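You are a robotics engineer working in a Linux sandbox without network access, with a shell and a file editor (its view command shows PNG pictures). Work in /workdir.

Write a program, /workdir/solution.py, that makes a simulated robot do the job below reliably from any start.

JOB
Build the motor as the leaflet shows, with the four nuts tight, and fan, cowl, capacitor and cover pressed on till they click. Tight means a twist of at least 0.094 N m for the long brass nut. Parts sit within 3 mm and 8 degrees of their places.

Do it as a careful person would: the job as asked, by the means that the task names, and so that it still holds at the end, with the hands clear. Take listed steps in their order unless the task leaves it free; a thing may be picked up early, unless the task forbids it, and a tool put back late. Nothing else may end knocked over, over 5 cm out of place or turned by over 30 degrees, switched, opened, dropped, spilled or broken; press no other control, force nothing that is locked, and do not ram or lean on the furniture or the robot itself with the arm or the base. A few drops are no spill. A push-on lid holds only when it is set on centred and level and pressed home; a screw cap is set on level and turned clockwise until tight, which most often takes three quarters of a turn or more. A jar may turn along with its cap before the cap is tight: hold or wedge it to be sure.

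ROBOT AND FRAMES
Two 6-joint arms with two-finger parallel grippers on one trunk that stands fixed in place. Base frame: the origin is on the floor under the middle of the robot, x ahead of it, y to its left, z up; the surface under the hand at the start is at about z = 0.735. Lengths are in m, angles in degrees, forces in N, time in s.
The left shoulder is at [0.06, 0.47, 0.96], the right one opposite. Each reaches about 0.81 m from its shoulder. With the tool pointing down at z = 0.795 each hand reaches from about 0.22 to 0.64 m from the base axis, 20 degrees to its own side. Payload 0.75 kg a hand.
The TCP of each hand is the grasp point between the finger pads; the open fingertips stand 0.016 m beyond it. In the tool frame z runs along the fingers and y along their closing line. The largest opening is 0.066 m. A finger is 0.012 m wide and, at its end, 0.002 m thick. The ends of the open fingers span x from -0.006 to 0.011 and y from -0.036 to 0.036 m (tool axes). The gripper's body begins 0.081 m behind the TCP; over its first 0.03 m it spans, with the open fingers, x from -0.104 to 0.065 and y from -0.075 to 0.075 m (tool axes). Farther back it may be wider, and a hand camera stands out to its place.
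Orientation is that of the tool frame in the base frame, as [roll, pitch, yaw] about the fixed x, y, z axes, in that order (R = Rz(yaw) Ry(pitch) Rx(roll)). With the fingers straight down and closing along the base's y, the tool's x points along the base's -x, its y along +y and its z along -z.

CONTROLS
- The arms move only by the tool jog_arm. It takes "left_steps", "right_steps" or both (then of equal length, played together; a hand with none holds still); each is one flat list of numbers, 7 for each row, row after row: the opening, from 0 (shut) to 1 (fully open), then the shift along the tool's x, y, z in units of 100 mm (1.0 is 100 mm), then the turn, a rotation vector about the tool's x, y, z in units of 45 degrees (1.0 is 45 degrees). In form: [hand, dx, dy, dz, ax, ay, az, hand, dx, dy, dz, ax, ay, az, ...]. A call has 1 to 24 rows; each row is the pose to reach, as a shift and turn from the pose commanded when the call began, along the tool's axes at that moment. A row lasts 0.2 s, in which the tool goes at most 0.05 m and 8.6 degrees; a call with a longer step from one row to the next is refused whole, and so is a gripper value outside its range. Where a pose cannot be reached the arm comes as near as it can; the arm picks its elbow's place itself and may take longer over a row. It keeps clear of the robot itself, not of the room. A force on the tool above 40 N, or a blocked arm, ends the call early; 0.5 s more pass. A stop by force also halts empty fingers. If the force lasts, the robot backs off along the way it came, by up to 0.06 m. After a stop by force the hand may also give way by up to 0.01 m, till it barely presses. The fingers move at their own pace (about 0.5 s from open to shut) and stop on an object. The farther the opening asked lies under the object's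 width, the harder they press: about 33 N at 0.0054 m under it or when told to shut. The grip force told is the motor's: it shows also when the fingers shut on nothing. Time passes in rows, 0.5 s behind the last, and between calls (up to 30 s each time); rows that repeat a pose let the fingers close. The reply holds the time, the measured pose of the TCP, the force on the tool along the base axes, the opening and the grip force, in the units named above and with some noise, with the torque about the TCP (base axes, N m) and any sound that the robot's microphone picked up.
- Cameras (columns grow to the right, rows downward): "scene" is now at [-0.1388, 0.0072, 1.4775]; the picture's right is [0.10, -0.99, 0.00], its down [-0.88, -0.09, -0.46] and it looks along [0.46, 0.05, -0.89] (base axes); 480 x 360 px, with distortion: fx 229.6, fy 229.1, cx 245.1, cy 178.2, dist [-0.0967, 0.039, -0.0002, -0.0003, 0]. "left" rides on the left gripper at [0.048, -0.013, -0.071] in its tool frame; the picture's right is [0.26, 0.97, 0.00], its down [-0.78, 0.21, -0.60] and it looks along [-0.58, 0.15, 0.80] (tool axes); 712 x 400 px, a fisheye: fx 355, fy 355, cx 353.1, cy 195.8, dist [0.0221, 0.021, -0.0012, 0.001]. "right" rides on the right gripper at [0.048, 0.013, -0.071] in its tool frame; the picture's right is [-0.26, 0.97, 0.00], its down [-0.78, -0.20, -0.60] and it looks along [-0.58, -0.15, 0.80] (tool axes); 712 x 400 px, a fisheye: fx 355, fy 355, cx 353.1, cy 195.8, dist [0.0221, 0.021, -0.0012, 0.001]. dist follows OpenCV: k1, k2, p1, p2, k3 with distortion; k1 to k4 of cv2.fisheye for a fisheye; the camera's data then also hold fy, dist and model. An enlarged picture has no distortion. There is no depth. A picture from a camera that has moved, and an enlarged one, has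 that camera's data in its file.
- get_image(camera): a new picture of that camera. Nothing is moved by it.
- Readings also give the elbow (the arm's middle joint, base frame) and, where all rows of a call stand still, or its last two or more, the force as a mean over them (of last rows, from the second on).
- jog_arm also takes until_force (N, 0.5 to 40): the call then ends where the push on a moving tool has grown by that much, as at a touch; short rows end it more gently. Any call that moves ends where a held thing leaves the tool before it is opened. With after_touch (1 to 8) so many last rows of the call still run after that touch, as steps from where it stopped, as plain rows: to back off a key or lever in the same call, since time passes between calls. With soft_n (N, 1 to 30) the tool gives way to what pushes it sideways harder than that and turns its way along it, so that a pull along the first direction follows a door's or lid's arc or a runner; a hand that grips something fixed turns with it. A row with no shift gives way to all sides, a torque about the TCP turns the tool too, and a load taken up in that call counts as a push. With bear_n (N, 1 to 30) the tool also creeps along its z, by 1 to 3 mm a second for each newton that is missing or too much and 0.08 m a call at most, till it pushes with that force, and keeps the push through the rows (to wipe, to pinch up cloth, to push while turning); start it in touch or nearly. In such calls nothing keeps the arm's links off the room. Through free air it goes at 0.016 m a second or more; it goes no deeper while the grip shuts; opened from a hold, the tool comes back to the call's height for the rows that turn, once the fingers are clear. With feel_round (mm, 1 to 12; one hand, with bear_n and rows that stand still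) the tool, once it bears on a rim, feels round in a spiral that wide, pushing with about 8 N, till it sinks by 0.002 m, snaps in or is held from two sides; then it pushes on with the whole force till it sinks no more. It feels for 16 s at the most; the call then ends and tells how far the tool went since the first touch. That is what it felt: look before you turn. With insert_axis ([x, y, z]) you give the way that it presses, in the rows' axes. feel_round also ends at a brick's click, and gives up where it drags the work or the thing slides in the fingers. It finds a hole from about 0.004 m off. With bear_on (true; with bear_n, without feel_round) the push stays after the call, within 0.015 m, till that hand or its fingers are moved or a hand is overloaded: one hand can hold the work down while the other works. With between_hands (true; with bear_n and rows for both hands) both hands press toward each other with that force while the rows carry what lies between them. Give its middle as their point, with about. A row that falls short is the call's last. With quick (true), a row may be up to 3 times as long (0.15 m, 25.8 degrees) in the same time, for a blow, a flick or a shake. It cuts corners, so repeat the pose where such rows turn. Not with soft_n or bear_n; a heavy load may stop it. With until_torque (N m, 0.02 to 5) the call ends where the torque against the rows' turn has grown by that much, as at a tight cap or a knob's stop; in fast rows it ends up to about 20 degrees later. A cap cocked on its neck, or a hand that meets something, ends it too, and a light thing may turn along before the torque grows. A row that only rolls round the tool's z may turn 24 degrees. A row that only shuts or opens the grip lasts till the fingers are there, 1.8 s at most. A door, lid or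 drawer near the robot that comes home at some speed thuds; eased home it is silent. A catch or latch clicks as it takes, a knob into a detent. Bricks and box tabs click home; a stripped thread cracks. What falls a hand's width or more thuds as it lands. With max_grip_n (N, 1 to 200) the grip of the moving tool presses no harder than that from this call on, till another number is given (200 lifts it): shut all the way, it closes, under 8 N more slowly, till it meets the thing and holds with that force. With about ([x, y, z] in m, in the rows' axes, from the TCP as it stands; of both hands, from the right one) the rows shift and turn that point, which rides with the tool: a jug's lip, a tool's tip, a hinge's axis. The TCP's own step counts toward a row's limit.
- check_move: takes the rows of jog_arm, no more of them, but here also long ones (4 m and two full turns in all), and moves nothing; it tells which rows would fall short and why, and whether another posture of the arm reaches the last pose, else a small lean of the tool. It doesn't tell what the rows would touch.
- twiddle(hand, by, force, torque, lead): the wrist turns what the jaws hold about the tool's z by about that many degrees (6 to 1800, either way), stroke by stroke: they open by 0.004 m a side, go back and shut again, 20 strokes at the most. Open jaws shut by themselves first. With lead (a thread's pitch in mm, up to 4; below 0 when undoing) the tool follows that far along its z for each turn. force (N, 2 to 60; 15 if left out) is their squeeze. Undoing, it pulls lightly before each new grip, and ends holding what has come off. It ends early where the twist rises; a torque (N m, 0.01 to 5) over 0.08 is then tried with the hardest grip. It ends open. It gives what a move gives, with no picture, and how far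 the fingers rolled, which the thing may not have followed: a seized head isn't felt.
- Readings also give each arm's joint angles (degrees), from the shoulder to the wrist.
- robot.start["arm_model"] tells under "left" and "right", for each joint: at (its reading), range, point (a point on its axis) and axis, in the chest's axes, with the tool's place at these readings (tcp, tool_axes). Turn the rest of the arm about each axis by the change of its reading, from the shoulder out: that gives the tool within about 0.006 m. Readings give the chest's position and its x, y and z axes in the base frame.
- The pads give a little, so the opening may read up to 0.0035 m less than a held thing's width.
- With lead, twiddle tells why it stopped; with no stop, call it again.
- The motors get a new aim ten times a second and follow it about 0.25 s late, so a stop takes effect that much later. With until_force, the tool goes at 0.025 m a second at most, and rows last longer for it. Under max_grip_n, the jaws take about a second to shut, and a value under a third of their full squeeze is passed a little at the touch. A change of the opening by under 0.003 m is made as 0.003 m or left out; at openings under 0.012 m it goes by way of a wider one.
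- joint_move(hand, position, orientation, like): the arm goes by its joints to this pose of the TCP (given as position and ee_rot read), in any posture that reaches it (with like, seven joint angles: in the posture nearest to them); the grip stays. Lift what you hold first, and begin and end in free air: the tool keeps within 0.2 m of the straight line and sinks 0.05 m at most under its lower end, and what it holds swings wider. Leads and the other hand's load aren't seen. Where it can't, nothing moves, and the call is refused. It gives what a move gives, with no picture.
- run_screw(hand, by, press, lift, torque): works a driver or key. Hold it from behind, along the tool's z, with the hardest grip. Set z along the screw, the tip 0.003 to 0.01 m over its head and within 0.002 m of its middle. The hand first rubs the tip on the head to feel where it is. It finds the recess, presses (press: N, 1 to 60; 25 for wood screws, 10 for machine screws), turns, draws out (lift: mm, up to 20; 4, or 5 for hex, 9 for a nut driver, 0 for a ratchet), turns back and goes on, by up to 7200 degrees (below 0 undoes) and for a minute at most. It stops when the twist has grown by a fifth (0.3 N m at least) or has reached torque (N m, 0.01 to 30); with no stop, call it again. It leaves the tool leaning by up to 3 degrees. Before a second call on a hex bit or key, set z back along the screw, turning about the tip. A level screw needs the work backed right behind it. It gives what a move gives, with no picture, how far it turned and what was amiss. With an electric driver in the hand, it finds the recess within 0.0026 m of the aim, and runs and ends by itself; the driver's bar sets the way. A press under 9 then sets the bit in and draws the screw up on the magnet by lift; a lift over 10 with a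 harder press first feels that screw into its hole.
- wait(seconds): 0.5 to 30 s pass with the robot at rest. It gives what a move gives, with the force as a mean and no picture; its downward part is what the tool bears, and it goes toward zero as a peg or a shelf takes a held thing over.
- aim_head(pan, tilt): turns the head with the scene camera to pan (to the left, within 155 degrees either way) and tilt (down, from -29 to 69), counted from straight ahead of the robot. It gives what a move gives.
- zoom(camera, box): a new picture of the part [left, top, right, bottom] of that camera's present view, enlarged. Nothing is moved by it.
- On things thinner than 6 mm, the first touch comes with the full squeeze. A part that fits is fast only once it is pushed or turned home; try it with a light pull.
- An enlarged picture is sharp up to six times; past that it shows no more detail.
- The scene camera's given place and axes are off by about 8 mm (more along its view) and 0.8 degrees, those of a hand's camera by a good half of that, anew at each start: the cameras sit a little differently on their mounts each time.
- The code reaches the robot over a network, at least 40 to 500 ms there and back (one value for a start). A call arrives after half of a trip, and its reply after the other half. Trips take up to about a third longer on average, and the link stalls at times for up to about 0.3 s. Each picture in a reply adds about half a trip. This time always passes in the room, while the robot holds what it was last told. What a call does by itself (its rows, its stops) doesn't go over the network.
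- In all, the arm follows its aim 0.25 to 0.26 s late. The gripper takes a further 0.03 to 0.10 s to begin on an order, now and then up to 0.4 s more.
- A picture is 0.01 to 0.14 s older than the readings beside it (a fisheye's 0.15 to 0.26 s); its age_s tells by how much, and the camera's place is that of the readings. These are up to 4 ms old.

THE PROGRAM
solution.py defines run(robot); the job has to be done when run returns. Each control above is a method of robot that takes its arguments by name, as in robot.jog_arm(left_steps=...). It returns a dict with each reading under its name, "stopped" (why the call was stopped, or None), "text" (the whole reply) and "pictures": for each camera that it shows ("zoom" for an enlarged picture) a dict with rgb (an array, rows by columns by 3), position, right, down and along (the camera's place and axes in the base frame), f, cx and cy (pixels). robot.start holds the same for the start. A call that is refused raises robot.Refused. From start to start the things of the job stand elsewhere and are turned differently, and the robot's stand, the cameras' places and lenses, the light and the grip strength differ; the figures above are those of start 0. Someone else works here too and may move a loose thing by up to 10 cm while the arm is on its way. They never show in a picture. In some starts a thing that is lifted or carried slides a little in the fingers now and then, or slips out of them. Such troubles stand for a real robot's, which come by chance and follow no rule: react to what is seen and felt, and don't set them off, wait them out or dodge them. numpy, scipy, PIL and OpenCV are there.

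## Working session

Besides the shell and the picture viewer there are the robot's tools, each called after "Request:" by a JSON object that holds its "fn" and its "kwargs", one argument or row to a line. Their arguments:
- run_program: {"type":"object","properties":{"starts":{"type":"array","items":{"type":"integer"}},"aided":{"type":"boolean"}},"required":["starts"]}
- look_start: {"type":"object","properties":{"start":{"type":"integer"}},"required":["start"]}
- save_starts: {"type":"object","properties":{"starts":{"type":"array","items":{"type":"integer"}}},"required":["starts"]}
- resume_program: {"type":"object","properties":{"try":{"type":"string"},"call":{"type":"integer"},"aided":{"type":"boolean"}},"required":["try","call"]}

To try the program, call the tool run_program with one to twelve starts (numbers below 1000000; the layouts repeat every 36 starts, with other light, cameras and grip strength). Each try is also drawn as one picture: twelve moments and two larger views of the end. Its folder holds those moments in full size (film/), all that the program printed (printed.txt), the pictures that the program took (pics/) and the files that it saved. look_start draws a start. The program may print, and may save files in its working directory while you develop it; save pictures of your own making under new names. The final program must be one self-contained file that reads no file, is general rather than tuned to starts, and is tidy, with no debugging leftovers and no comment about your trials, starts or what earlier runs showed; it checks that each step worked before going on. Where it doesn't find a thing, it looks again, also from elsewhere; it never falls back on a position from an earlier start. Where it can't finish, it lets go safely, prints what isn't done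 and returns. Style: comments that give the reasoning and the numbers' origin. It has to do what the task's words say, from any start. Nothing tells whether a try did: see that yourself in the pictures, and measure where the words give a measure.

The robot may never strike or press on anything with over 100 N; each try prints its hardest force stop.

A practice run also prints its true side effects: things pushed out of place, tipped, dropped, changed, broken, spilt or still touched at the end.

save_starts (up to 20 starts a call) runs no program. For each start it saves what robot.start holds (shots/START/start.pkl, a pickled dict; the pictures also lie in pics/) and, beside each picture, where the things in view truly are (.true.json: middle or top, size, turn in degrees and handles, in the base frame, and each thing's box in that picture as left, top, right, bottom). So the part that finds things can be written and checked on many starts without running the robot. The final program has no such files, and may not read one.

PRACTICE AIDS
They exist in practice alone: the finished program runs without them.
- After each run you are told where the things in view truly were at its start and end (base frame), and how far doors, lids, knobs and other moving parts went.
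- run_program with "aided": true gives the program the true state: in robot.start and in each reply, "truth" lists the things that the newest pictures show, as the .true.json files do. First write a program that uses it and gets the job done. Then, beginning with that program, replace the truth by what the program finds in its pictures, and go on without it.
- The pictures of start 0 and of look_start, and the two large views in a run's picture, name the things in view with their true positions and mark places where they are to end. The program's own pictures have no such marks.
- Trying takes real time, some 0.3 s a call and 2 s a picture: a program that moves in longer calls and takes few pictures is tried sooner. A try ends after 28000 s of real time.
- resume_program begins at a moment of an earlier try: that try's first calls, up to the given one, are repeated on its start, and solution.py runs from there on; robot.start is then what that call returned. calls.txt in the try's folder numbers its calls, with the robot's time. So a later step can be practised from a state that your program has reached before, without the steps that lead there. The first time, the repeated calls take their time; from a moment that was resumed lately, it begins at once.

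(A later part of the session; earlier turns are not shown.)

```bash
cd /workdir && wc -l src/*.py && cat build.py && cat src/m9_a_fit.py
```

```text
   129 src/m1_geom.py
   291 src/m2_vision.py
   180 src/m3_shapes.py
   307 src/m4_arm.py
   620 src/m5_plan.py
   222 src/m6_find.py
    92 src/m7_setup.py
   250 src/m8_look.py
   378 src/m9_a_fit.py
   151 src/m9_b_job.py
  2620 total
"""python3 build.py [exp.py ...] [RUN:checkpoint]: concatenates src modules (+ dev logging, an experiment, a saved state) into solution.py"""
import glob,sys,pickle,re
t='\n\n\n'.join(open(f).read().strip('\n') for f in sorted(glob.glob('/workdir/src/m[0-9]_*.py')))+'\n'
if len(sys.argv)>1:
    t+='\n\n'+open('/workdir/devlog.py').read()+'\nSTATE=None\n'
    for f in sys.argv[1:]:
        if ':' in f:
            run,name=f.split(':'); d=glob.glob(f'/workdir/runs/{run}*')[-1]; log,notes=pickle.load(open(d+'/log.pkl','rb'))
            i,_,k=[n for n in notes if n[1]=='checkpoint' and n[2]['name']==name][-1]
            L=[l for l in open(d+'/calls.txt') if re.match(r'\s*\d',l)]; off=len(L)-(len(log)-1)
            print(d.split('/')[-1],'log index',i,'time',log[i][2]['time_s'],'->',L[i+off-1][:100].strip())
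            t+=f"\nSTATE={k['state']!r}\n"
        elif '=' in f: t+='\n'+f+'\n'
        else: t+='\n\n'+open(f).read()
open('/workdir/solution.py','w').write(t); compile(t,'s','exec'); print(len(t.split('\n')),'lines')
# ---------------------------------------------------------------- taking parts up and putting them in

HOVER = 28 * MM  # how far above its work a hand waits and looks


class Fitter(Workshop):
    """Takes parts up and puts them in. A hand's `plan` tells how it holds its load and where that is to go."""

    def inspect(self, arm, part, T=None):
        """Look at a part; if there is room and a clear sight, from just where the tool will go in to take it at T."""
        before = None if T is None else backed(T, LOOK_FROM)
        handy = (T is not None and self.bench.room(apply(before, hand_points(arm.JAWS))) > 8 * MM
                 and hidden_share(self.bench, part, (before @ arm.eye)[:3, 3]) < 0.25)
        q = arm.posture(before) if handy else viewpoint(self.bench, arm, part)
        if q is None:
            raise Trouble(f"the {arm.side} hand cannot look at the {part.kind.name}")
        self.look_from(arm, q)
        self.locate(arm, part)

    def grip(self, plan, T, way):
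        """Close the hand on a part, with the tool at T, coming from the direction `way`."""
        arm, part, grasp = plan.arm, plan.part, plan.grasp
        # While the jaws shut, the hand creeps on by about a millimetre.
        arm.close_in(shifted(T, 0.9 * MM * way), grasp.pad, way, 1.1 * MM, depth_counts=1)
        if 0 < grasp.height < 1 * MM:  # for a thin ring on the tray, the fingertips have to be right down
            arm.bear(grasp.pad, 2)
        arm.set_jaws(0, max_grip_n=part.kind.squeeze)
        print("   grip", d6(difference(inverse(T) @ arm.tool, np.eye(4))), "width %.1f force %.1f" % (arm.width / MM, arm.reading("finger_force")))  # DEV
        if not grasp.least - 4 * MM < arm.width < grasp.width + 4 * MM:
            raise Trouble(f"the fingers missed the {part.kind.name}")
        slip = inverse(arm.tool) @ T
        slip[1, 3] -= apply(slip, grasp.pad)[1]  # the jaws centre it between them
        arm.load, arm.plan, arm.held, arm.gripped = part, plan, slip @ inverse(grasp.tool), arm.width

    def take(self, plan):
        arm, grasp = plan.arm, plan.grasp
        T = plan.pick
        way = UP if plan.from_above else -T[:3, 2]
        self.park(self.other(arm))
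        self.shape_hand(arm, grasp.wide)
        if np.linalg.norm(apply(arm.tool, grasp.pad) - apply(T, grasp.pad) - 40 * MM * way) > 15 * MM or arm.tool[:3, 1] @ T[:3, 1] < 0.98:
            self.move(arm, arm.posture(shifted(T, 30 * MM * way)))
        self.grip(plan, T, way)
        T = arm.tool
        if plan.drag.any():
            arm.glide(shifted(T, 12 * MM * UP), 6 * MM)
            arm.glide(shifted(T, plan.drag + 15 * MM * UP), 10 * MM)
        arm.glide(shifted(T, plan.drag + 30 * MM * UP), 6 * MM, hold=1)

    def sight_load(self, plan, at_motor=True):
        """Measure how the load sits in the fingers; returns how far that is from what was thought."""
        arm, part, kind = plan.arm, plan.part, plan.part.kind
        expected = part.pose = arm.tool @ arm.held
        views, doubt = self.views_of(part, self.eyes if at_motor else [arm], at_motor), spread(1.5, 1.5, 2, 2)
        slid = [seek(view, kind.shape, [expected], 7 * MM, 0.6 * MM, level=False)[0] for view in views]
        T, agree = self.measure(part, views, doubt, [expected] + slid)
        if agree < 0.6:  # it may have swung about the line between the pads
            pad = arm.tool @ pose(plan.grasp.pad)
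            swung = [pad @ pose(R=rot_y(a * DEG)) @ inverse(pad) @ expected for a in range(-45, 46, 5)]
            T, agree = self.measure(part, views, doubt, [T] + [seek(view, kind.shape, swung, 10 * MM, 0.6 * MM, level=False)[0] for view in views])
        if agree > 0.35:
            part.pose, arm.held = T, inverse(arm.tool) @ T
        plan.grasp = copy.copy(plan.grasp)
        plan.grasp.tool = inverse(arm.held)
        return departure(kind, part.pose, expected)

    def plan_load(self, arm, goal, afresh=False):
        """Where to take the load, as it truly sits in the fingers: where it was to go if possible, else to a free spot."""
        old, part = arm.plan, arm.load
        moved = self.sight_load(old, at_motor=False)

        def plan_to(target):
            return plan_placing(self.bench, arm, part, old.grasp, target)

        plan = Plan(np.inf) if afresh else plan_to(old.goal) or (old if moved < 3 * MM else Plan(np.inf))
        for onward in (goal if goal and goal.kind is part.kind else None, None):
            plan = plan or plan_via_spot(self.bench, self.arms, part, onward, plan_to)
        arm.plan = plan or plan_putting_down(self.bench, arm, old.grasp)
        return arm.plan

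    def fetch(self, goal, afresh):
        """Get a part for a goal into a hand in such a way that it can be put there; returns the plan for that.

        With `afresh`, a part that is already held is set down and taken anew.
        """
        seen, good_enough = [], 8
        for _ in range(18):
            for arm in self.arms:
                if arm.load:
                    self.bench.daring = 0.0
                    plan = self.plan_load(arm, goal, afresh)
                    print("  carry", describe(plan))  # DEV
                    if plan.goal is goal:
                        return plan
                    self.set_aside(plan)
                    seen, good_enough = [], good_enough + 4
            parts, afresh = self.bench.loose(goal.kind), False
            plan = (plan_job(self.bench, self.arms, [part for part, _ in seen[-1:] if part in parts], goal, good_enough)
                    or plan_job(self.bench, self.arms, parts, goal, good_enough))
            if plan: print("  plan t=%.0f" % self.link.readings["time_s"], describe(plan))  # DEV
            unseen = [part for part in parts if all(part is not other for other, _ in seen)]
            if (plan.part, plan.arm) in seen:
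                self.take(plan)
            elif plan:
                self.inspect(plan.arm, plan.part, None if plan.from_above else plan.pick)
                seen.append((plan.part, plan.arm))
            elif unseen:  # that there is no grasp may be due to a badly known pose
                seen.append((unseen[0], self.by_reach(unseen[0].middle)[0]))
                self.inspect(*seen[-1][::-1])
            elif parts and self.bench.daring < 5 * MM:
                self.bench.daring += 3 * MM
            else:
                break
        raise Trouble(f"no {goal.kind.name} is to be {'had' if self.bench.loose(goal.kind) else 'seen'}")

    def height(self, plan):
        """The height of the part's foot, going by the hand."""
        return (apply(plan.arm.tool, plan.grasp.pad) - apply(plan.tool(0), plan.grasp.pad))[2]

    def sink(self, plan, T, floor):
        """Go straight down from T, where a fine approach has ended, till the part's foot is at the height `floor` or
        the hand is held up; returns whether it got there."""
        arm = plan.arm
        top = now = self.height(plan)
        gone, free = 0.0, arm.borne
        while now - floor > 0.6 * MM:
            # The arm gives about 1 mm for 1.7 N, so 6 mm at a time cannot build up much force unnoticed.
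            step = np.clip(now - floor + 0.5 * MM, 2 * MM, 6 * MM)
            arm.run_along(T, -UP, np.linspace(gone, gone + step, 4) / MM)
            gone, before, now = gone + step, now, self.height(plan)
            print("    sink", apply(inverse(self.bench.base) @ arm.tool @ inverse(plan.grasp.tool), np.zeros(3)) / MM, "short %.1f" % ((gone - top + now) / MM), arm.reading("contact_force"))  # DEV
            free = min(free, arm.borne)
            if before - now > 0.6 * step:
                top = now + gone
            elif gone - (top - now) > (3 if arm.borne > free + 4 else 6.5) * MM:
                return False
        return True

    def let_go(self, plan):
        arm = plan.arm
        arm.load = None
        arm.set_jaws(plan.grasp.loose)
        self.link.call("wait", seconds=0.5)
        arm.glide(shifted(arm.tool, 25 * MM * UP), 6 * MM, hold=1)

    def set_aside(self, plan):
        arm, spot = plan.arm, plan.goal
        self.park(self.other(arm))
        self.move(arm, arm.posture(plan.tool(spot.clear)))
        self.sight_load(plan, at_motor=False)
        T = plan.tool(4 * MM)
        arm.close_in(T, plan.grasp.pad, within=3 * MM)
        self.sink(plan, T, -2 * MM)
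        arm.bear(plan.grasp.pad, 0)
        plan.part.pose = spot.rest(plan.R)
        self.let_go(plan)

    def bring(self, plan, z, sweep=0.0):
        """Take the hand to a little above where it has its part at the height z, and the other hand's camera to watch."""
        arm, part, goal = plan.arm, plan.part, plan.goal
        above = plan.tool(max(goal.clear, z + HOVER))
        q = arm.posture(above)
        if self.meets_other(arm, q) or self.meets_other(arm, arm.posture(plan.tool(z, sweep))):
            self.park(self.other(arm))
        self.move(arm, q)
        self.track_motor(arm)
        if goal.clear > z + HOVER + 8 * MM:
            arm.glide(plan.tool(z + HOVER), 8 * MM)
        if arm.load:
            part.pose = goal.pose(z, plan.R)
        self.watch(arm, part, [plan.tool(z), plan.tool(z, sweep), plan.tool(goal.home, sweep / 2), above])

    def lean_of(self, goal):
        """How far the top of the part at a goal stands beside its place."""
        if goal is None or self.gap(goal) is None:
            return np.zeros(3)
        return (apply(goal.part.pose, goal.kind.height * UP) - goal.pose(0)[:3, 3]) * [1, 1, 0]

    def ease_in(self, plan, T):
        """Go down from T with a thin ring, which gives way in the fingers so easily that only the cameras can tell
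        whether it enters; returns whether it has."""
        part, goal, gone = plan.part, plan.goal, 0.0
        for _ in range(3):
            step = self.height(plan) - goal.release
            plan.arm.run_along(T, -UP, np.linspace(gone, gone + step, 4) / MM)
            gone, slid = gone + step, self.sight_load(plan)
            # A tilted washer still falls down its rod, but a tilted bearing jams in its seat.
            if np.linalg.norm((part.pose - goal.pose(0))[:2, 3]) > 1.5 * MM or part.kind is BEARING and tilt_of(part.pose) > 5 * DEG:
                return False
            if part.pose[2, 3] < goal.caught or slid > 1.2 * MM:
                break
        return part.pose[2, 3] < goal.caught

    def lower(self, plan):
        """Lower the load into its place, as far as it goes without force."""
        arm, part, goal = plan.arm, plan.part, plan.goal
        # If it is held up again and again, the aim is tried a little to each side.
        nudges = [np.array([x, y, 0]) * MM for x, y in ((0, 0), (0, 0), (1, 0), (-1, 0), (0, 1), (0, -1))]
        attitude, slid = plan.tool(0)[:3, :3], self.sight_load(plan)
        aim = self.lean_of(goal.onto)
        for attempt in range(9):
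            if slid > 4 * MM or np.linalg.norm(rot_vector(plan.tool(0)[:3, :3] @ attitude.T)) > 6 * DEG:
                raise Trouble(f"the {part.kind.name} has shifted in the fingers")
            T = shifted(plan.tool(max(goal.entry + 2.5 * MM, goal.release)), aim + nudges[0] * (not goal.gently))
            arm.close_in(T, arm.held[:3, 3])
            slid = self.sight_load(plan)
            off = part.pose[:3, 3] - goal.pose(0)[:3, 3] - aim - nudges[0] * (not goal.gently)
            if np.linalg.norm(off[:2]) > goal.within + 0.15 * attempt * MM:
                continue
            if goal.gently:
                if self.ease_in(plan, T):
                    return
            else:
                down = self.sink(plan, T, goal.release)
                if goal.clicks and not down and goal.caught < self.height(plan) < goal.entry - 4 * MM:
                    arm.bear(plan.grasp.pad, 9)  # a push fit that is well inside only rubs
                if down or self.height(plan) < goal.caught:
                    if goal.release == goal.home or not down:
                        arm.bear(plan.grasp.pad, 0)
                    return
            arm.glide(shifted(T, (HOVER - 2.5 * MM) * UP), 6 * MM)
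            nudges, slid, aim = nudges[1:] + nudges[:1], self.sight_load(plan), self.lean_of(goal.onto)
        raise Trouble(f"the {part.kind.name} does not go in")

    def insert(self, plan):
        part, goal = plan.part, plan.goal
        self.bring(plan, goal.entry)
        self.link.clicked = self.link.thudded = False
        try:
            self.lower(plan)
        except Trouble as trouble:
            if plan.arm.load:
                raise
            print(trouble)  # right over its place, so it may well have fallen in
        part.pose = goal.pose(np.clip(self.height(plan), goal.home, max(goal.entry, goal.release)), plan.R)
        goal.part, goal.plan, part.fitted = part, plan, True
        self.let_go(plan)

    def gap(self, goal):
        """How far the part that has been let go at a goal stands above its place; None if it is not seen there."""
        part, kind, before = goal.part, goal.kind, goal.part.pose
        if not self.eyes:
            self.gather_round(part)
        R, top = rot_z(yaw_of(inverse(goal.site) @ before)), max(before[2, 3], goal.home) + 3 * MM
        guesses = [goal.pose(z, R @ rot_z(spin)) for z in np.linspace(goal.home, top, 2 + int((top - goal.home) / (2.5 * MM)))
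                   for spin in (turns(kind, 2.5 * MM) if kind in (NUT, FAN) else [0])]
        part.pose = goal.pose((before[2, 3] + goal.home) / 2)
        views = self.views_of(part, self.eyes)
        part.pose = goal.pose(before[2, 3] if kind is NUT else goal.home)
        T, agree = self.measure(part, views, spread(0.6, 2, 3, 8), guesses)
        # The shield's bare lug looks half like a washer.
        there = (agree > (0.6 if kind is WASHER else 0.48) and np.linalg.norm((T - goal.pose(0))[:2, 3]) < 3.5 * MM
                 and T[2, 3] > goal.home - 1.5 * MM)
        part.pose = T if there else before
        return T[2, 3] - goal.home + kind.radius * max(0, tilt_of(T) - 2 * DEG) if there else None

    def reach_for(self, goal, grasp_at, sweep=0.0):
        """Bring an empty hand to above the part that stands at a goal; returns the plan."""
        z = max(goal.part.pose[2, 3], goal.home)
        for heights in ([z, goal.home], [z]):
            plans = [plan_touch(self.bench, [arm], goal, grasp_at, heights, sweep) for arm in self.arms]
            plan = min(plans, key=lambda plan: plan.cost - 0.5 * (plan.arm in self.eyes[:1]))
            if plan:
                print("  touch t=%.0f" % self.link.readings["time_s"], describe(plan))  # DEV
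                self.shape_hand(plan.arm, plan.grasp.loose)
                self.bring(plan, z, sweep)
                return plan
        raise Trouble(f"no hand can get at the {goal.kind.name} on the motor")

    def tamp(self, goal, width, most):
        """Press on a part's top with the fingertips, harder and harder, up to `most` newtons or a click."""
        askew, rise = (inverse(goal.site) @ goal.part.pose)[:2, 2], goal.kind.radius * np.sin(tilt_of(goal.part.pose))
        if goal.kind is BEARING and goal.gently and tilt_of(goal.part.pose) > 4 * DEG:  # jammed askew: press its high side
            goal, width = copy.copy(goal), 0
            goal.at = goal.at - 0.55 * goal.kind.radius * unit(askew)
        plan = self.reach_for(goal, lambda lean: Tamp(goal.kind, lean, width))
        arm, pad, force = plan.arm, plan.grasp.pad, 6.0
        T = plan.tool(max(goal.part.pose[2, 3], goal.home) + rise + 3.5 * MM)
        arm.close_in(T, pad, within=0.9 * MM)
        self.sink(plan, T, goal.home - 1 * MM)
        for _ in range(9):
            arm.bear(pad, force)
            print("    press %.0f" % force, (apply(arm.tool, pad) - apply(plan.tool(goal.home), pad)) / MM, arm.reading("contact_force"))  # DEV
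            astray = self.height(plan) < goal.home - 3 * MM or np.linalg.norm((apply(arm.tool, pad) - apply(T, pad))[:2]) > 5 * MM
            if self.link.clicked or astray or arm.borne > most - 1.5:
                break
            force = min(force + np.clip(most - arm.borne, 2, 6), most + 5)
        arm.bear(pad, 0)
        arm.glide(shifted(arm.tool, 25 * MM * UP), 6 * MM, hold=1)
        self.shape_hand(arm, max(width, 30 * MM))

    def strayed(self, goal, surely):
        """Has a part left its goal? Unless it `surely` has, it has to turn up somewhere on the bench."""
        part, missing = goal.part, self.bench.missing(goal.kind)
        self.bench.parts.remove(part)
        try:
            self.survey()
        finally:
            if surely or self.bench.missing(goal.kind) <= missing:
                goal.part = None
            else:
                self.bench.parts.append(part)
        return goal.part is None

    def seat(self, goal):
        """See to it that the part which has been let go at a goal is home."""
        # Push fits go home under 24 N at most, and the force reading is off by some newtons; the others only slide.
        presses = list(zip(itertools.cycle(goal.tamps), (31, 35) if goal.clicks else (12, 20)))
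        while not (goal.clicks and self.link.clicked):
            gap, fell, self.link.thudded = self.gap(goal), self.link.thudded, False
            # Thin rings are hard to make out in their places, and come to no harm by a press; other parts may topple.
            if (fell or gap is None and not (presses and goal.kind.height < 9 * MM)) and self.strayed(goal, fell and gap is None):
                raise Trouble(f"the {goal.kind.name} has not stayed in its place")
            if not goal.clicks and gap is not None and gap < goal.slack:
                break
            if presses:
                width, force = presses.pop(0)
                self.tamp(goal, width * MM, force)
            elif goal.clicks or (gap or 0) > 2.6 * MM:
                goal.stuck = True
                raise Trouble(f"the {goal.kind.name} is stuck short of its place")
            else:
                break
        for done in filter(None, (goal, goal.onto)):
            z = done.part.pose[2, 3] if done.kind is NUT else done.home
            done.part.pose = done.pose(z, done.plan.R if done.fold else rot_z(yaw_of(inverse(done.site) @ done.part.pose)))

    def extract(self, goal):
        """Take a stuck part out again, the way that it went in."""
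        plan, part = goal.plan, goal.part
        arm, z, goal.stuck = plan.arm, part.pose[2, 3], False
        self.shape_hand(arm, plan.grasp.loose)
        self.bring(plan, z)
        self.grip(plan, plan.tool(z), UP)
        arm.load, free = None, arm.borne
        arm.glide(shifted(arm.tool, 6 * MM * UP), 2 * MM)
        if free - arm.borne > part.kind.weight + 8:
            arm.bear(plan.grasp.pad, 0)
            raise Trouble(f"the {goal.kind.name} does not come out with a light pull")
        arm.load, goal.part, part.fitted = part, None, False
        arm.glide(plan.tool(goal.entry + HOVER), 4 * MM)

    def free_hands(self):
        self.bench.daring = 0.0
        for arm in self.arms:
            if not arm.load and arm.opening == 0:
                arm.set_jaws(arm.width + 6 * MM)
                self.link.call("wait", seconds=0.5)
            self.withdraw(arm, self.bulk(arm))

    def persist(self, work):
        """Do a piece of work; after a mishap get the hands clear, look at the bench and try again."""
        for attempt in range(8):
            try:
                if attempt:
                    self.free_hands()
                    if not any(arm.load for arm in self.arms):
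                        self.survey()
                return work(attempt)
            except Trouble as trouble:
                print(f"{trouble}; trying again")
                last = trouble
        raise last

    def put_in(self, goal, attempt):
        if goal.stuck:
            self.extract(goal)
        if goal.part is None:
            self.insert(self.fetch(goal, afresh=attempt % 3 == 2 and goal.kind is not ROTOR))  # which cannot stand
        self.seat(goal)

    def stand_down(self):
        """Set down what is held, and draw both hands back."""
        self.free_hands()
        for arm in self.arms:
            if arm.load:
                self.set_aside(self.plan_load(arm, None, afresh=True))
        self.park_both()
```

```bash
cd /workdir && cat src/m9_b_job.py
```

```text
# ---------------------------------------------------------------- the nuts

FLAT = 60 * DEG
LEAD = 1 * MM / 6  # what a nut sinks for each flat: the M6 thread has a pitch of 1 mm


class Mechanic(Fitter):
    """Also runs the nuts down, a flat at a time: over the motor a hand has to lean, so its wrist cannot spin them."""

    def stroke(self, plan, z, shift, steps):
        """Take a new grip on the nut at the height z and turn it on, while the hand goes by `shift`; returns whether it resisted.

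        A nut that resists wedges the jaws apart. For that its corners need the grip force (about 33 N) times a flat's
        length (7.45 mm): some 0.25 N m, well over the 0.094 N m that are asked for. The turn is made in several
        `steps`, so that it stops there: once past the corners, the jaws would twist the nut back.
        """
        arm = plan.arm
        path = [arm.posture(shifted(plan.tool(z, share * FLAT), plan.trim * UP + shift * min(1, 3 * share)))
                for share in np.linspace(0, 1, 9)]
        back = arm.aims_for(path[:plan.turned][::-1] or path[:1], path[plan.turned])
        aims = [arm.aim] + back + back[-1:] * 2
        arm.drive(aims, [plan.grasp.loose / arm.JAWS] * (len(aims) - 1) + [0], max_grip_n=NUT.squeeze)
        narrowest, plan.turned, too_high = arm.width, 0, self.height(plan) - z
        plan.trim = np.clip(plan.trim - 0.6 * too_high, -9 * MM, 9 * MM)  # an arm sags more or less than reckoned
        if not 10 * MM < narrowest < 16 * MM:
            if too_high > 4 * MM and plan.trim > -9 * MM:  # the jaws have shut above the nut; the next stroke is lower
                return False
            raise Trouble("the fingers missed the nut")
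        widths = [narrowest]  # DEV
        for aims in np.array_split(arm.aims_for(path[1:], path[0]), steps):
            arm.drive(aims)
            plan.turned += len(aims)
            widths.append(arm.width)  # DEV
            if arm.width > narrowest + 0.45 * MM:
                break
            narrowest = min(narrowest, arm.width)
        print("    stroke z %.1f" % (z / MM),  np.array(widths) / MM, (apply(arm.tool, plan.grasp.pad) - apply(plan.tool(z), plan.grasp.pad)) / MM, arm.reading("contact_force"), "trim %.1f" % (plan.trim / MM))  # DEV
        return arm.width > narrowest + 0.45 * MM

    def nut_height(self, goal, expected):
        """The height of a nut's foot as the cameras see it, or else as expected."""
        goal.part.pose = goal.pose(expected, rot_z(yaw_of(inverse(goal.site) @ goal.part.pose)))
        return expected if self.gap(goal) is None else goal.part.pose[2, 3]

    def run_down(self, goal, snug=False):
        """Turn a nut till it is tight, or if only `snug` till it is nearly down; returns how many strokes that took."""
        def wrench(lean):
            grasp = Grasp(NUT, 0, lean, 12.9 * MM, 0, NUT.grip)
            grasp.loose = grasp.width + 8 * MM  # the corners pass with 3 mm to spare on each side
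            return grasp

        plan = self.reach_for(goal, wrench, FLAT)
        z, strokes, stalled = self.nut_height(goal, goal.part.pose[2, 3]), 0, 0
        plan.arm.close_in(plan.tool(z), plan.grasp.pad, within=0.8 * MM)
        tight, plan.trim = False, plan.arm.offset[2]
        while not tight and not (snug and z < goal.home + 0.75 * MM):
            near = z < goal.home + 1.1 * MM and not snug
            count = 8 if near else int(np.clip(round((z - goal.home - (0.6 if snug else 0.9) * MM) / LEAD), 1, 12))
            # The arm's friction makes each stroke nudge the motor the same way, so the hand leans against its drift.
            start, drift = z, self.bench.base[:3, 3]
            pull = -unit(drift) * np.clip(0.6 * (np.linalg.norm(drift) - 1.5 * MM), 0, 2 * MM)
            for _ in range(count):
                # Till the thread has caught, the hand bears on it with a few newtons.
                starting = z > goal.home + 4 * MM and (stalled or strokes < 4)
                tight = self.stroke(plan, z, -2 * MM * UP if starting else pull - LEAD * UP, 4 if near or stalled else 1)
                strokes, z = strokes + 1, max(z - LEAD, goal.home)
                if tight:
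                    break
            self.track_motor(plan.arm)
            seen = self.nut_height(goal, z)
            stalled = stalled + 1 if near or seen > z + 0.6 * (start - z) + 0.3 * MM else 0
            z = seen if stalled else (z + seen) / 2
            goal.part.pose[2, 3] = z
            if z > goal.home + 2.6 * MM and (stalled > 1 or stalled and tight):
                goal.stuck = True
                raise Trouble("a nut does not run down its rod")
            tight &= z < goal.home + 2.6 * MM
            if stalled > 3 and not tight:
                raise Trouble("a nut does not get tight")
        self.let_go(plan)
        return strokes

    def screw_on(self, goal, attempt, snug=False):
        if goal.stuck or goal.part is None or attempt:
            self.put_in(goal, attempt)
        return self.run_down(goal, snug)

    def fit_nuts(self, goals):
        """Fit the four nuts, crosswise.

        A nut that is tightened alone tips the end shield over the stator's rim. So the first one waits just above its
        washer till the opposite one is tight. Then all are gone over, till four in a row no longer turn.
        """
        first, opposite, *others = goals
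        self.persist(lambda attempt: self.screw_on(first, attempt, snug=True))
        firm = 0
        for goal in [opposite, first, *others] * 4:
            strokes = self.persist(lambda attempt: self.screw_on(goal, attempt))
            print("nut done in", strokes, "strokes t=%.0f" % self.link.readings["time_s"])  # DEV
            firm = firm + 1 if strokes <= 1 else 1
            if firm == 4:
                break


# ---------------------------------------------------------------- the job

def leaflet(site):
    """The leaflet's steps after the base, each as its name and its goals. The heights follow from the parts' sizes."""
    rods = [rectangle(ROD, ROD, 0)[k][:2] for k in (0, 2, 1, 3)]
    rotor = Goal(site, ROTOR, (0, 0), 147, 59, 17.3, 17.3, caught=45, slack=2.5, tamps=[0])
    return [
        ("wave spring", [Goal(site, SPRING, (0, 0), 147, 53, 56.5, 41.9, slack=3, tamps=[17])]),
        ("lower bearing", [Goal(site, BEARING, (0, 0), 147, 51.2, 48, 43.3, tamps=[15], gently=True)]),
        ("stator", [Goal(site, STATOR, (0, 0), 147, 46.75, 41.65, 41.65, slack=2.2, tamps=[55])]),
        ("rotor", [rotor]),
        ("upper bearing", [Goal(site, BEARING, (0, 0), 172, 144, 103.3, 103.3, tamps=[15], onto=rotor)]),
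        ("top end shield", [Goal(site, SHIELD, (0, 0), 165, 135, 103.6, 103.6, caught=124, fold=4, tamps=[30])]),
        # A held washer would catch in the thread, so it is let go as soon as the rod's tip is through it.
        ("washers", [Goal(site, WASHER, rod, 160, 131.9, 129.8, 119.5, within=0.6, caught=131.2, slack=2, tamps=[8.5], gently=True)
                     for rod in rods]),
        ("nuts", [Goal(site, NUT, rod, 160, 131.9, 127.6, 121.65, slack=8, tamps=[0]) for rod in rods]),
        ("slinger ring", [Goal(site, SLINGER, (0, 0), 172, 143.5, 127.4, 127.4, slack=1.5, tamps=[12.5])]),
        ("fan", [Goal(site, FAN, (0, 0), 172, 143.5, 138, 133.2, caught=142, tamps=[0], clicks=True)]),
        ("cowl", [Goal(site, COWL, (0, 0), 172, 147, 121, 119.65, tamps=[20, 55], clicks=True)]),
        ("cover", [Goal(site, COVER, BOX, 64, 34, 30, 27.6, caught=31.5, fold=2, tamps=[20], clicks=True)]),
        ("capacitor", [Goal(site, CAPACITOR, CUP, 58, 27.85, 13, 7.8, caught=18, tamps=[8], clicks=True)])]


def run(robot):
    try:
        mechanic = Mechanic(robot)
    except Trouble as trouble:
        print(f"Nothing is done: {trouble}.")
        return
    steps = leaflet(mechanic.bench.base)
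    try:
        mechanic.persist(lambda attempt: attempt or mechanic.survey())
        while steps:
            goals = steps[0][1]
            if goals[0].kind is NUT:
                mechanic.fit_nuts(goals)
            else:
                for goal in goals:
                    mechanic.persist(lambda attempt: mechanic.put_in(goal, attempt))
            steps.pop(0)
    except Trouble as trouble:
        print(f"Not done: {', '.join(name for name, _ in steps)} ({trouble}).")
    try:
        mechanic.stand_down()
    except Trouble as trouble:
        print(f"The hands are not clear: {trouble}.")
```

```bash
cd /workdir && cat src/m8_look.py && cat src/m7_setup.py
```

```text
# ---------------------------------------------------------------- moving and looking about the bench

FINE = np.array([2, 1.5, 1, 0.7, 0.5, 0.4]) * MM  # how far edges are sought, round by round
WIDE = np.r_[4 * MM, 3 * MM, FINE]
AREA = Kind("patch of the bench", Shape().ring(30, 0).ring(60, 0).ring(90, 0), None, 140, 0, 0, [])


def departure(kind, A, B):
    """How far apart a part's axis lies in two poses."""
    ends = np.outer([0, max(kind.height, kind.radius)], UP)
    return np.linalg.norm(apply(A, ends) - apply(B, ends), axis=1).max()


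class Workshop:
    """Both arms and all cameras at the bench."""

    def __init__(self, robot):
        self.link = Link(robot)
        self.arms = [Arm(self.link, side) for side in ("left", "right")]
        for arm in self.arms:
            arm.jump(rest_joints(arm.side))
        self.head = Head(self.link)
        for arm in self.arms:
            calibrate(arm, self.head.stand)
        left, right = (arm.geometry.shoulder for arm in self.arms)
        R = rot_z(np.arctan2(right[0] - left[0], left[1] - right[1]))
        self.bench = Bench(pose((left + right - R @ (SHOULDER["left"] + SHOULDER["right"])) / 2, R))
        self.sought = []  # missing parts, where they were last seen
        self.doubted = set()  # kinds of part that were not where the head camera saw them
        self.looked_from = {}  # for patches of the bench, the eye's place at the last search there
        self.eyes = []  # the arms whose cameras have the work in view

    def other(self, arm):
        return self.arms[1] if arm is self.arms[0] else self.arms[0]

    def by_reach(self, point):
        return sorted(self.arms, key=lambda arm: np.linalg.norm(arm.geometry.shoulder - point))

    @staticmethod
    def bulk(arm):
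        """Points on a hand and its load, in the tool frame."""
        return np.vstack([hand_points(arm.width)] + ([apply(arm.held, arm.load.kind.hull)] if arm.load else []))

    def withdraw(self, arm, points):
        """Draw a hand out of a tight spot, slowly and straight: upward, or else along its fingers."""
        start, options = arm.tool, []

        def room(shift):
            return self.bench.room(apply(shifted(start, shift), points), [arm.load])

        if room(0) > 7 * MM:
            return
        for way in (UP, unit(UP - start[:3, 2]), -start[:3, 2]):
            rooms = [room(10 * MM * way)]
            while rooms[-1] < 12 * MM and len(rooms) < 15:
                rooms.append(room(10 * MM * (len(rooms) + 1) * way))
            options.append((min(rooms), 10 * MM * len(rooms) * way))
            if min(rooms) > min(room(0), 2 * MM) - 1 * MM:
                break
        arm.glide(shifted(start, max(options, key=lambda option: option[0])[1]), 8 * MM)

    def shape_hand(self, arm, width):
        """Open or shut an empty hand, once there is room for that."""
        if abs(arm.opening * arm.JAWS - width) > 1 * MM:
            self.withdraw(arm, np.vstack([hand_points(w) for w in np.linspace(arm.width, width, 4)]))
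            arm.set_jaws(width)

    def move(self, arm, q):
        self.eyes = [eye for eye in self.eyes if eye is not arm]
        self.withdraw(arm, self.bulk(arm))
        vias = route(self.bench, arm, q, self.bulk(arm), self.other(arm))
        for via in vias:
            arm.swing(via, hold=2 * (via is vias[-1]))
        if arm.load:
            arm.load.pose = arm.tool @ arm.held

    def park(self, arm):
        rest = rest_joints(arm.side)
        if np.abs(arm.q - rest).max() > 6 * DEG:
            self.move(arm, rest)
        if not arm.in_step:
            arm.jump(rest)
        if not arm.load:
            self.shape_hand(arm, arm.JAWS)

    def meets_other(self, arm, q):
        """Would the arm pass close by the other one on its way to the joint angles q?"""
        return not passes(arm, arm.q, q, arm_balls(self.other(arm)))

    def park_both(self):
        for arm in sorted(self.arms, key=lambda arm: self.meets_other(arm, rest_joints(arm.side))):
            self.park(arm)

    def look_from(self, arm, q):
        self.park(self.other(arm))
        self.shape_hand(arm, arm.JAWS)
        self.move(arm, q)

    def view(self, arm, at, size):
        view, other = arm.look(at, size), self.other(arm)
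        view.blockers.append((hand_solids(other.width), other.tool))
        return view

    def survey(self):
        """Find the loose parts anew: with the head camera, then whatever that misses with the hands' cameras."""
        bench = self.bench
        self.park_both()
        placed = [part for part in bench.parts if part.fitted or any(part is arm.load for arm in self.arms)]
        believed = [part for part in bench.parts if part not in placed] + self.sought
        nested = [Part(kind, pose(np.array(at) * MM)) for kind, at in NESTS]
        nested = [part for part in nested if all(np.linalg.norm(part.middle - other.middle) > 8 * MM for other in believed)]
        bench.parts = list(placed)
        hints = Search(bench, self.head.views()).run(believed + nested, 0.45)
        doubtful = [part for part in bench.parts if part not in placed and part.kind in self.doubted]
        bench.parts = [part for part in bench.parts if part not in doubtful]
        areas = [Part(AREA, pose(np.array([x, y, 0]) * MM)) for y in (330, 110, -110, -330) for x in (-100, 80)]
        lost = [part.middle for part in believed if bench.missing(part.kind) and part not in bench.parts]
        areas.sort(key=lambda area: min([np.linalg.norm(area.middle - middle) for middle in lost], default=0))
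        targets = doubtful + hints + areas
        try:
            while targets and any(map(bench.missing, KIT)):
                bench.ceiling = max(kind.height for kind in KIT if bench.missing(kind))
                target = targets.pop(0)
                if target.kind is AREA:
                    targets[:0] = self.search_at(target)[:2]
                elif bench.missing(target.kind) and all(np.linalg.norm(target.middle - part.middle) > 8 * MM for part in bench.parts):
                    self.search_at(target)
        finally:
            bench.ceiling = TABLE
            self.sought = [part for part in believed if bench.missing(part.kind) and part not in bench.parts]
        print("survey: missing", [kind.name for kind in KIT if bench.missing(kind)], [(p.kind.name[:5], (p.pose[:3, 3] / MM).round().astype(int).tolist(), round(tilt_of(p.pose) / DEG)) for p in bench.loose()])  # DEV

    def search_at(self, target):
        """Look for missing parts about a target, from another side than the last time; returns the doubtful finds."""
        patch = (target.kind, *np.round(target.middle[:2] / 0.05))
        for arm in self.by_reach(target.middle):
            q = None if arm.load else viewpoint(self.bench, arm, target, beside=self.looked_from.get(patch))
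            if q is not None:
                self.looked_from[patch] = (arm.geometry.tool(q) @ arm.eye)[:3, 3]
                try:
                    self.look_from(arm, q)
                except Trouble as trouble:
                    print(trouble)
                    continue
                view = self.view(arm, target.middle, max(0.14, 2 * target.kind.size + 0.06))
                self.link.robot.note("view", camera=view.camera, tool=view.tool, width=arm.width, kind=target.kind.name, T=target.pose)  # DEV
                print("  search", target.kind.name, target.middle / MM)  # DEV
                return Search(self.bench, [view], close=True).run([] if target.kind is AREA else [target], 0.4)
        return []

    def locate(self, arm, part):
        """Measure a loose part's pose from close by."""
        kind, before = part.kind, part.pose
        view = self.view(arm, part.middle, 2 * kind.size + 0.05)
        view.blockers += self.bench.solids([part]) + [(TRAY_SHAPE, np.eye(4))]
        self.link.robot.note("view", camera=view.camera, tool=view.tool, width=arm.width, kind=kind.name, T=before)  # DEV

        def best_of(guesses, handicap):
            fitted = [refine(view, kind, T, WIDE[1:]) for T in slide(view, kind, guesses, 14 * MM, 0.7 * MM)[:4]]
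            return max([(agree - handicap, T) for T, agree in fitted], key=lambda found: found[0], default=(0, before))

        found = [best_of([before @ pose(R=rot_z(a)) for a in ([0] if lies(before) else turns(kind, 2 * MM))], 0)]
        if found[0][0] < 0.72:  # it may rest in another way than was thought, or be propped on something
            pixel = view.project(part.middle)
            found += [best_of(resting_poses(kind, view, pixel, 14 * MM, lying), 0.08) for lying in {False, kind.lies}]
            T, agree = fit([(view, kind.shape)], found[0][1], doubt_for(kind, before, spread(4, 3, 8, 8)), WIDE)
            found.append((agree - 0.12, T))
        if max(agree for agree, _ in found) < 0.55 and not kind.lies:
            found.append(best_of(propped_poses(kind, view, view.project(part.middle)), 0.12))
        agree, T = max(found, key=lambda option: option[0])
        print("   locate", [round(a, 2) for a, _ in found], d6(difference(T, before)), "at", T[:3, 3] / MM, "tilt %.1f" % (tilt_of(T) / DEG))  # DEV
        self.link.robot.note("measure", cameras=[view.camera], kind=kind.name, T=T, agree=agree)  # DEV
        if agree < 0.42:
            self.doubted.add(kind)
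            raise Trouble(f"the {kind.name} is not where it was")
        part.pose = T

    def find_motor(self, view, doubt, reaches, but=(), sought=0.0):
        """Where a view shows the motor against where it is thought to be, and the share of its edges that agree.

        With `sought`, it is first slid over the picture by up to so many metres.
        """
        hands, motor, X = view.blockers, self.bench.motor(but), np.eye(4)
        view.blockers = hands + [(part.kind.shape, part.pose) for part in self.bench.parts if not part.fitted or part in but]
        if sought:
            turned = [self.bench.base @ pose(R=rot_z(turn * DEG)) @ inverse(self.bench.base) for turn in range(-12, 13, 3)]
            X, _ = seek(view, motor, turned, sought, max(1.2 * MM, sought / 40))
        found = fit([(view, motor)], X, doubt, reaches) if len(view.outline(motor, X)[0]) > 60 else (X, 0.0)
        view.blockers = hands
        return found

    def track_motor(self, arm):
        view, doubt = self.view(arm, apply(self.bench.base, 60 * MM * UP), 0.22), spread(3, 0.3, 0.1, 2)
        X, agree = self.find_motor(view, doubt, WIDE)
        if 0 < agree < 0.45:
            far, better = self.find_motor(view, doubt, WIDE, sought=25 * MM)
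            print("   wide %.2f %.2f" % (agree, better), d6(difference(far, np.eye(4))))  # DEV
            if better > agree + 0.12:
                X, agree = far, better
        print("   track %.2f" % agree, d6(difference(X, np.eye(4))), "base", self.bench.base[:2, 3] / MM)  # DEV
        if agree > 0.42 and (np.linalg.norm(X[:2, 3]) > 0.8 * MM or abs(yaw_of(X)) > 0.5 * DEG):
            self.bench.shift_motor(pose(X[:3, 3] * [1, 1, 0], rot_z(yaw_of(X))))

    def watch(self, arm, part, poses):
        """Bring the free hand's camera to see a part from another side than the arm's own, clear of the arm at these poses."""
        other = self.other(arm)
        busy = np.vstack([arm_balls(arm)] + [arm_balls(arm, arm.geometry.joints(T)) for T in poses])
        q = viewpoint(self.bench, other, part, [(hand_solids(arm.width), poses[0])], busy, (poses[0] @ arm.eye)[:3, 3])
        if q is None or self.meets_other(other, q):
            self.park(other)
        if q is not None and np.abs(q - other.q).max() > 4 * DEG:
            self.shape_hand(other, other.JAWS)
            self.move(other, q)
        self.eyes = [arm] if q is None else [arm, other]

    def gather_round(self, part):
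        """Bring the cameras of both empty hands to a part on the motor."""
        for arm in self.by_reach(part.middle):
            q = viewpoint(self.bench, arm, part)
            if q is not None:
                self.look_from(arm, q)
                self.track_motor(arm)
                return self.watch(arm, part, [arm.tool])
        raise Trouble(f"no hand can look at the {part.kind.name}")

    def views_of(self, part, eyes, at_motor=True):
        """Enlarged pictures of a part. At the motor, each camera's pose is corrected by what it shows of that."""
        views = [self.view(eye, part.middle, 2 * max(part.kind.size + 12 * MM, 32 * MM)) for eye in eyes]
        for view, eye in zip(views, eyes):
            self.link.robot.note("view", camera=view.camera, tool=view.tool, width=eye.width, kind=part.kind.name, T=part.pose)  # DEV
            if at_motor:
                X, agree = self.find_motor(view, spread(0.6, 0.6, 0.12, 0.12), FINE[1:], [part])
                crept, better = self.find_motor(view, spread(2.5, 0.6, 0.12, 1), WIDE, [part])
                print("    align %.2f %.2f" % (agree, better), (apply(X, part.middle) - part.middle) / MM, (apply(crept, part.middle) - part.middle) / MM)  # DEV
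                if max(agree, better - 0.06) > 0.5:
                    view.camera = inverse(crept if better - 0.06 > agree else X) @ view.camera
            view.blockers += self.bench.solids([part])
        return views

    def measure(self, part, views, doubt, guesses):
        """The pose that fits views best, of those near the guesses, and the share of the part's edges that agree.

        Parallel edges can mimic each other, so the pose that was expected gets the benefit of a small doubt.
        """
        kind, items = part.kind, [(view, part.kind.shape) for view in views]
        fits = [fit(items, T, doubt_for(kind, T, doubt), FINE) for T in guesses]
        T, agree = max(fits, key=lambda found: found[1] - min(0.06, 20 * departure(kind, found[0], part.pose)))
        print("   measure %.2f" % agree, d6(difference(T, part.pose)), "at", apply(inverse(self.bench.base), T[:3, 3]) / MM, "tilt %.1f" % (tilt_of(T) / DEG))  # DEV
        self.link.robot.note("measure", cameras=[v.camera for v in views], kind=kind.name, T=T, agree=agree)  # DEV
        return T, agree
# ---------------------------------------------------------------- setting up

TRAY_HEIGHT = 0.735 - TABLE  # in the robot's frame, on a table as high as the robot's description says


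class Head:
    """The head camera. It finds the motor base, and so its own place in the bench frame."""

    def __init__(self, link):
        self.link = link
        for pan, tilt, x, y in ((0, 52, 0.47, 0), (15, 50, 0.45, 0.2), (-15, 50, 0.45, -0.2), (0, 42, 0.6, 0)):
            link.call("aim_head", pan=pan, tilt=tilt)
            link.call("wait", seconds=0.5)
            self.lens, self.to_bench = View(link.picture("scene")), np.eye(4)
            if self.find_motor(np.array([x, y, TRAY_HEIGHT])):
                return
        raise Trouble("the motor base is not in sight")

    def zoom(self, at, half):
        """An enlarged picture about a point, of `half` pixels of the plain picture to each side."""
        self.lens.camera = self.to_bench @ self.lens.given
        middle = np.clip(self.lens.project(at)[0], half, np.array(self.lens.rgb.shape[1::-1]) - half)
        view = View(self.link.picture("scene", [*(middle - half), *(middle + half)]))
        view.camera = self.to_bench @ view.given
        return view

    def views(self):
        """The tray and the table round it, in eight pictures that are enlarged as far as they stay sharp."""
        return [self.zoom(np.array([x, y, 10]) * MM, 40) for x in (-100, 110) for y in (-360, -120, 120, 360)]

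    def find_motor(self, near):
        view = self.zoom(near, 62)
        guesses = [pose(near + [x, y, 0], rot_z(turn * DEG)) for x in (-0.07, 0.07) for y in (-0.12, 0, 0.12) for turn in (-4, 0, 4)]
        T, _ = seek(view, BASE, guesses, 0.1, 2 * MM)
        T, _ = fit([(view, BASE)], T, spread(10, 3, 0.5, 3), np.array([4, 3, 2, 1.5, 1]) * MM)
        self.to_bench = inverse(T)
        # The tray is nine times as wide as the base, so it fixes the camera's errors much better.
        kit = Shape().add(BASE, np.eye(4)).add(TRAY_SHAPE, np.eye(4))
        for kind, at in NESTS:
            kit.add(kind.shape, pose(np.array(at) * MM))
        X, agree = fit([(view, kit) for view in self.views()], np.eye(4), spread(20, 20, 1.5, 2),
                       np.array([12, 8, 6, 4, 3, 2, 1.5, 1, 0.8]) * MM)
        print("head %.2f" % agree)  # DEV
        self.to_bench = inverse(T @ X)
        return agree > 0.55

    @property
    def stand(self):
        """The robot's base frame in the bench frame, to about 25 mm. Any tilt of the tray is the camera's own."""
        T, eye = inverse(self.to_bench), self.lens.given[:3, 3]
        level = rot(np.cross(T[:3, 2], UP))
        return inverse(pose(eye + level @ (T[:3, 3] - eye), rot_z(yaw_of(level @ T[:3, :3]))))


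def fix_on_base(arm, view, doubt):
    """Improve the arm's geometry from a view of the motor base, which may lie `doubt` metres beside where it should."""
    sight = unit(-view.camera[:3, 3])
    guesses = [pose(sight * depth * doubt, rot(sight * roll * doubt))
               for depth in (-0.3, 0, 0.3) for roll in np.linspace(-4, 4, 3 + 2 * int(doubt / (10 * MM)))]
    T, _ = seek(view, BASE, guesses, doubt, 2 * MM, level=False)
    T, agree = fit([(view, BASE)], T, np.repeat([30 * MM, 5 * DEG], 3), np.array([6, 5, 4, 3, 2, 1.5, 1, 0.7, 0.5]) * MM)
    print("cal", arm.side, round(agree, 2), d6(difference(T, np.eye(4))))  # DEV
    if agree > 0.68:
        arm.geometry.add_fix(view.q, inverse(T) @ view.tool)


def calibrate(arm, stand):
    """Measure how the camera sits on the hand; then look at the motor base from postures that differ in every joint."""
    rest = rest_joints(arm.side)
    if not arm.find_fingers():
        arm.swing(rest + [0, 0, 0, 0, -25 * DEG, 0], hold=2)  # before another background
        if not arm.find_fingers():
            raise Trouble(f"the {arm.side} hand's camera does not make out the fingers")
    arm.geometry = Geometry(arm.side, stand)
    toward, fixes = azimuth(arm, np.zeros(3)), arm.geometry.fixes
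    for turn, lean, sight in ((0, 15, 38), (0, 38, 52), (-45, 25, 42), (45, 25, 42), (20, 0, 45), (-20, 8, 22),
                              (30, 40, 52), (-30, 40, 52), (0, 0, 30), (0, 25, 45), (-15, 15, 35)):
        R = tool_axes(toward + turn * DEG, lean * DEG)
        # The fingertips stay 45 mm above the rods, and more while it is not known where they are. The camera sees
        # the flange at `sight` degrees from straight down.
        tip = (ROD_TOP + (45 if fixes else 70)) * MM * UP
        eye = tip + R @ (arm.eye[:3, 3] - FINGERTIP)
        back = rot_z(toward + turn * DEG) @ [-(eye[2] - FLANGE_TOP * MM) * np.tan(sight * DEG), 0, 0]
        T = pose(tip - R @ FINGERTIP + back - eye * [1, 1, 0], R)
        options = [arm.geometry.joints(shifted(T, rot_z(toward) @ [-nearer * MM, 0, 0])) for nearer in range(0, 90, 10)]
        options = [q for q in options if within_limits(q)]
        if options and len(fixes) < 6:
            arm.swing(options[0], hold=2)
            fix_on_base(arm, arm.look(50 * MM * UP, 0.25 if fixes else 0.32), (55, 20, 15, 10)[min(len(fixes), 3)] * MM)
    arm.swing(rest)
    if len(fixes) < 4:
        raise Trouble(f"the {arm.side} hand's camera does not make out the motor base")
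```

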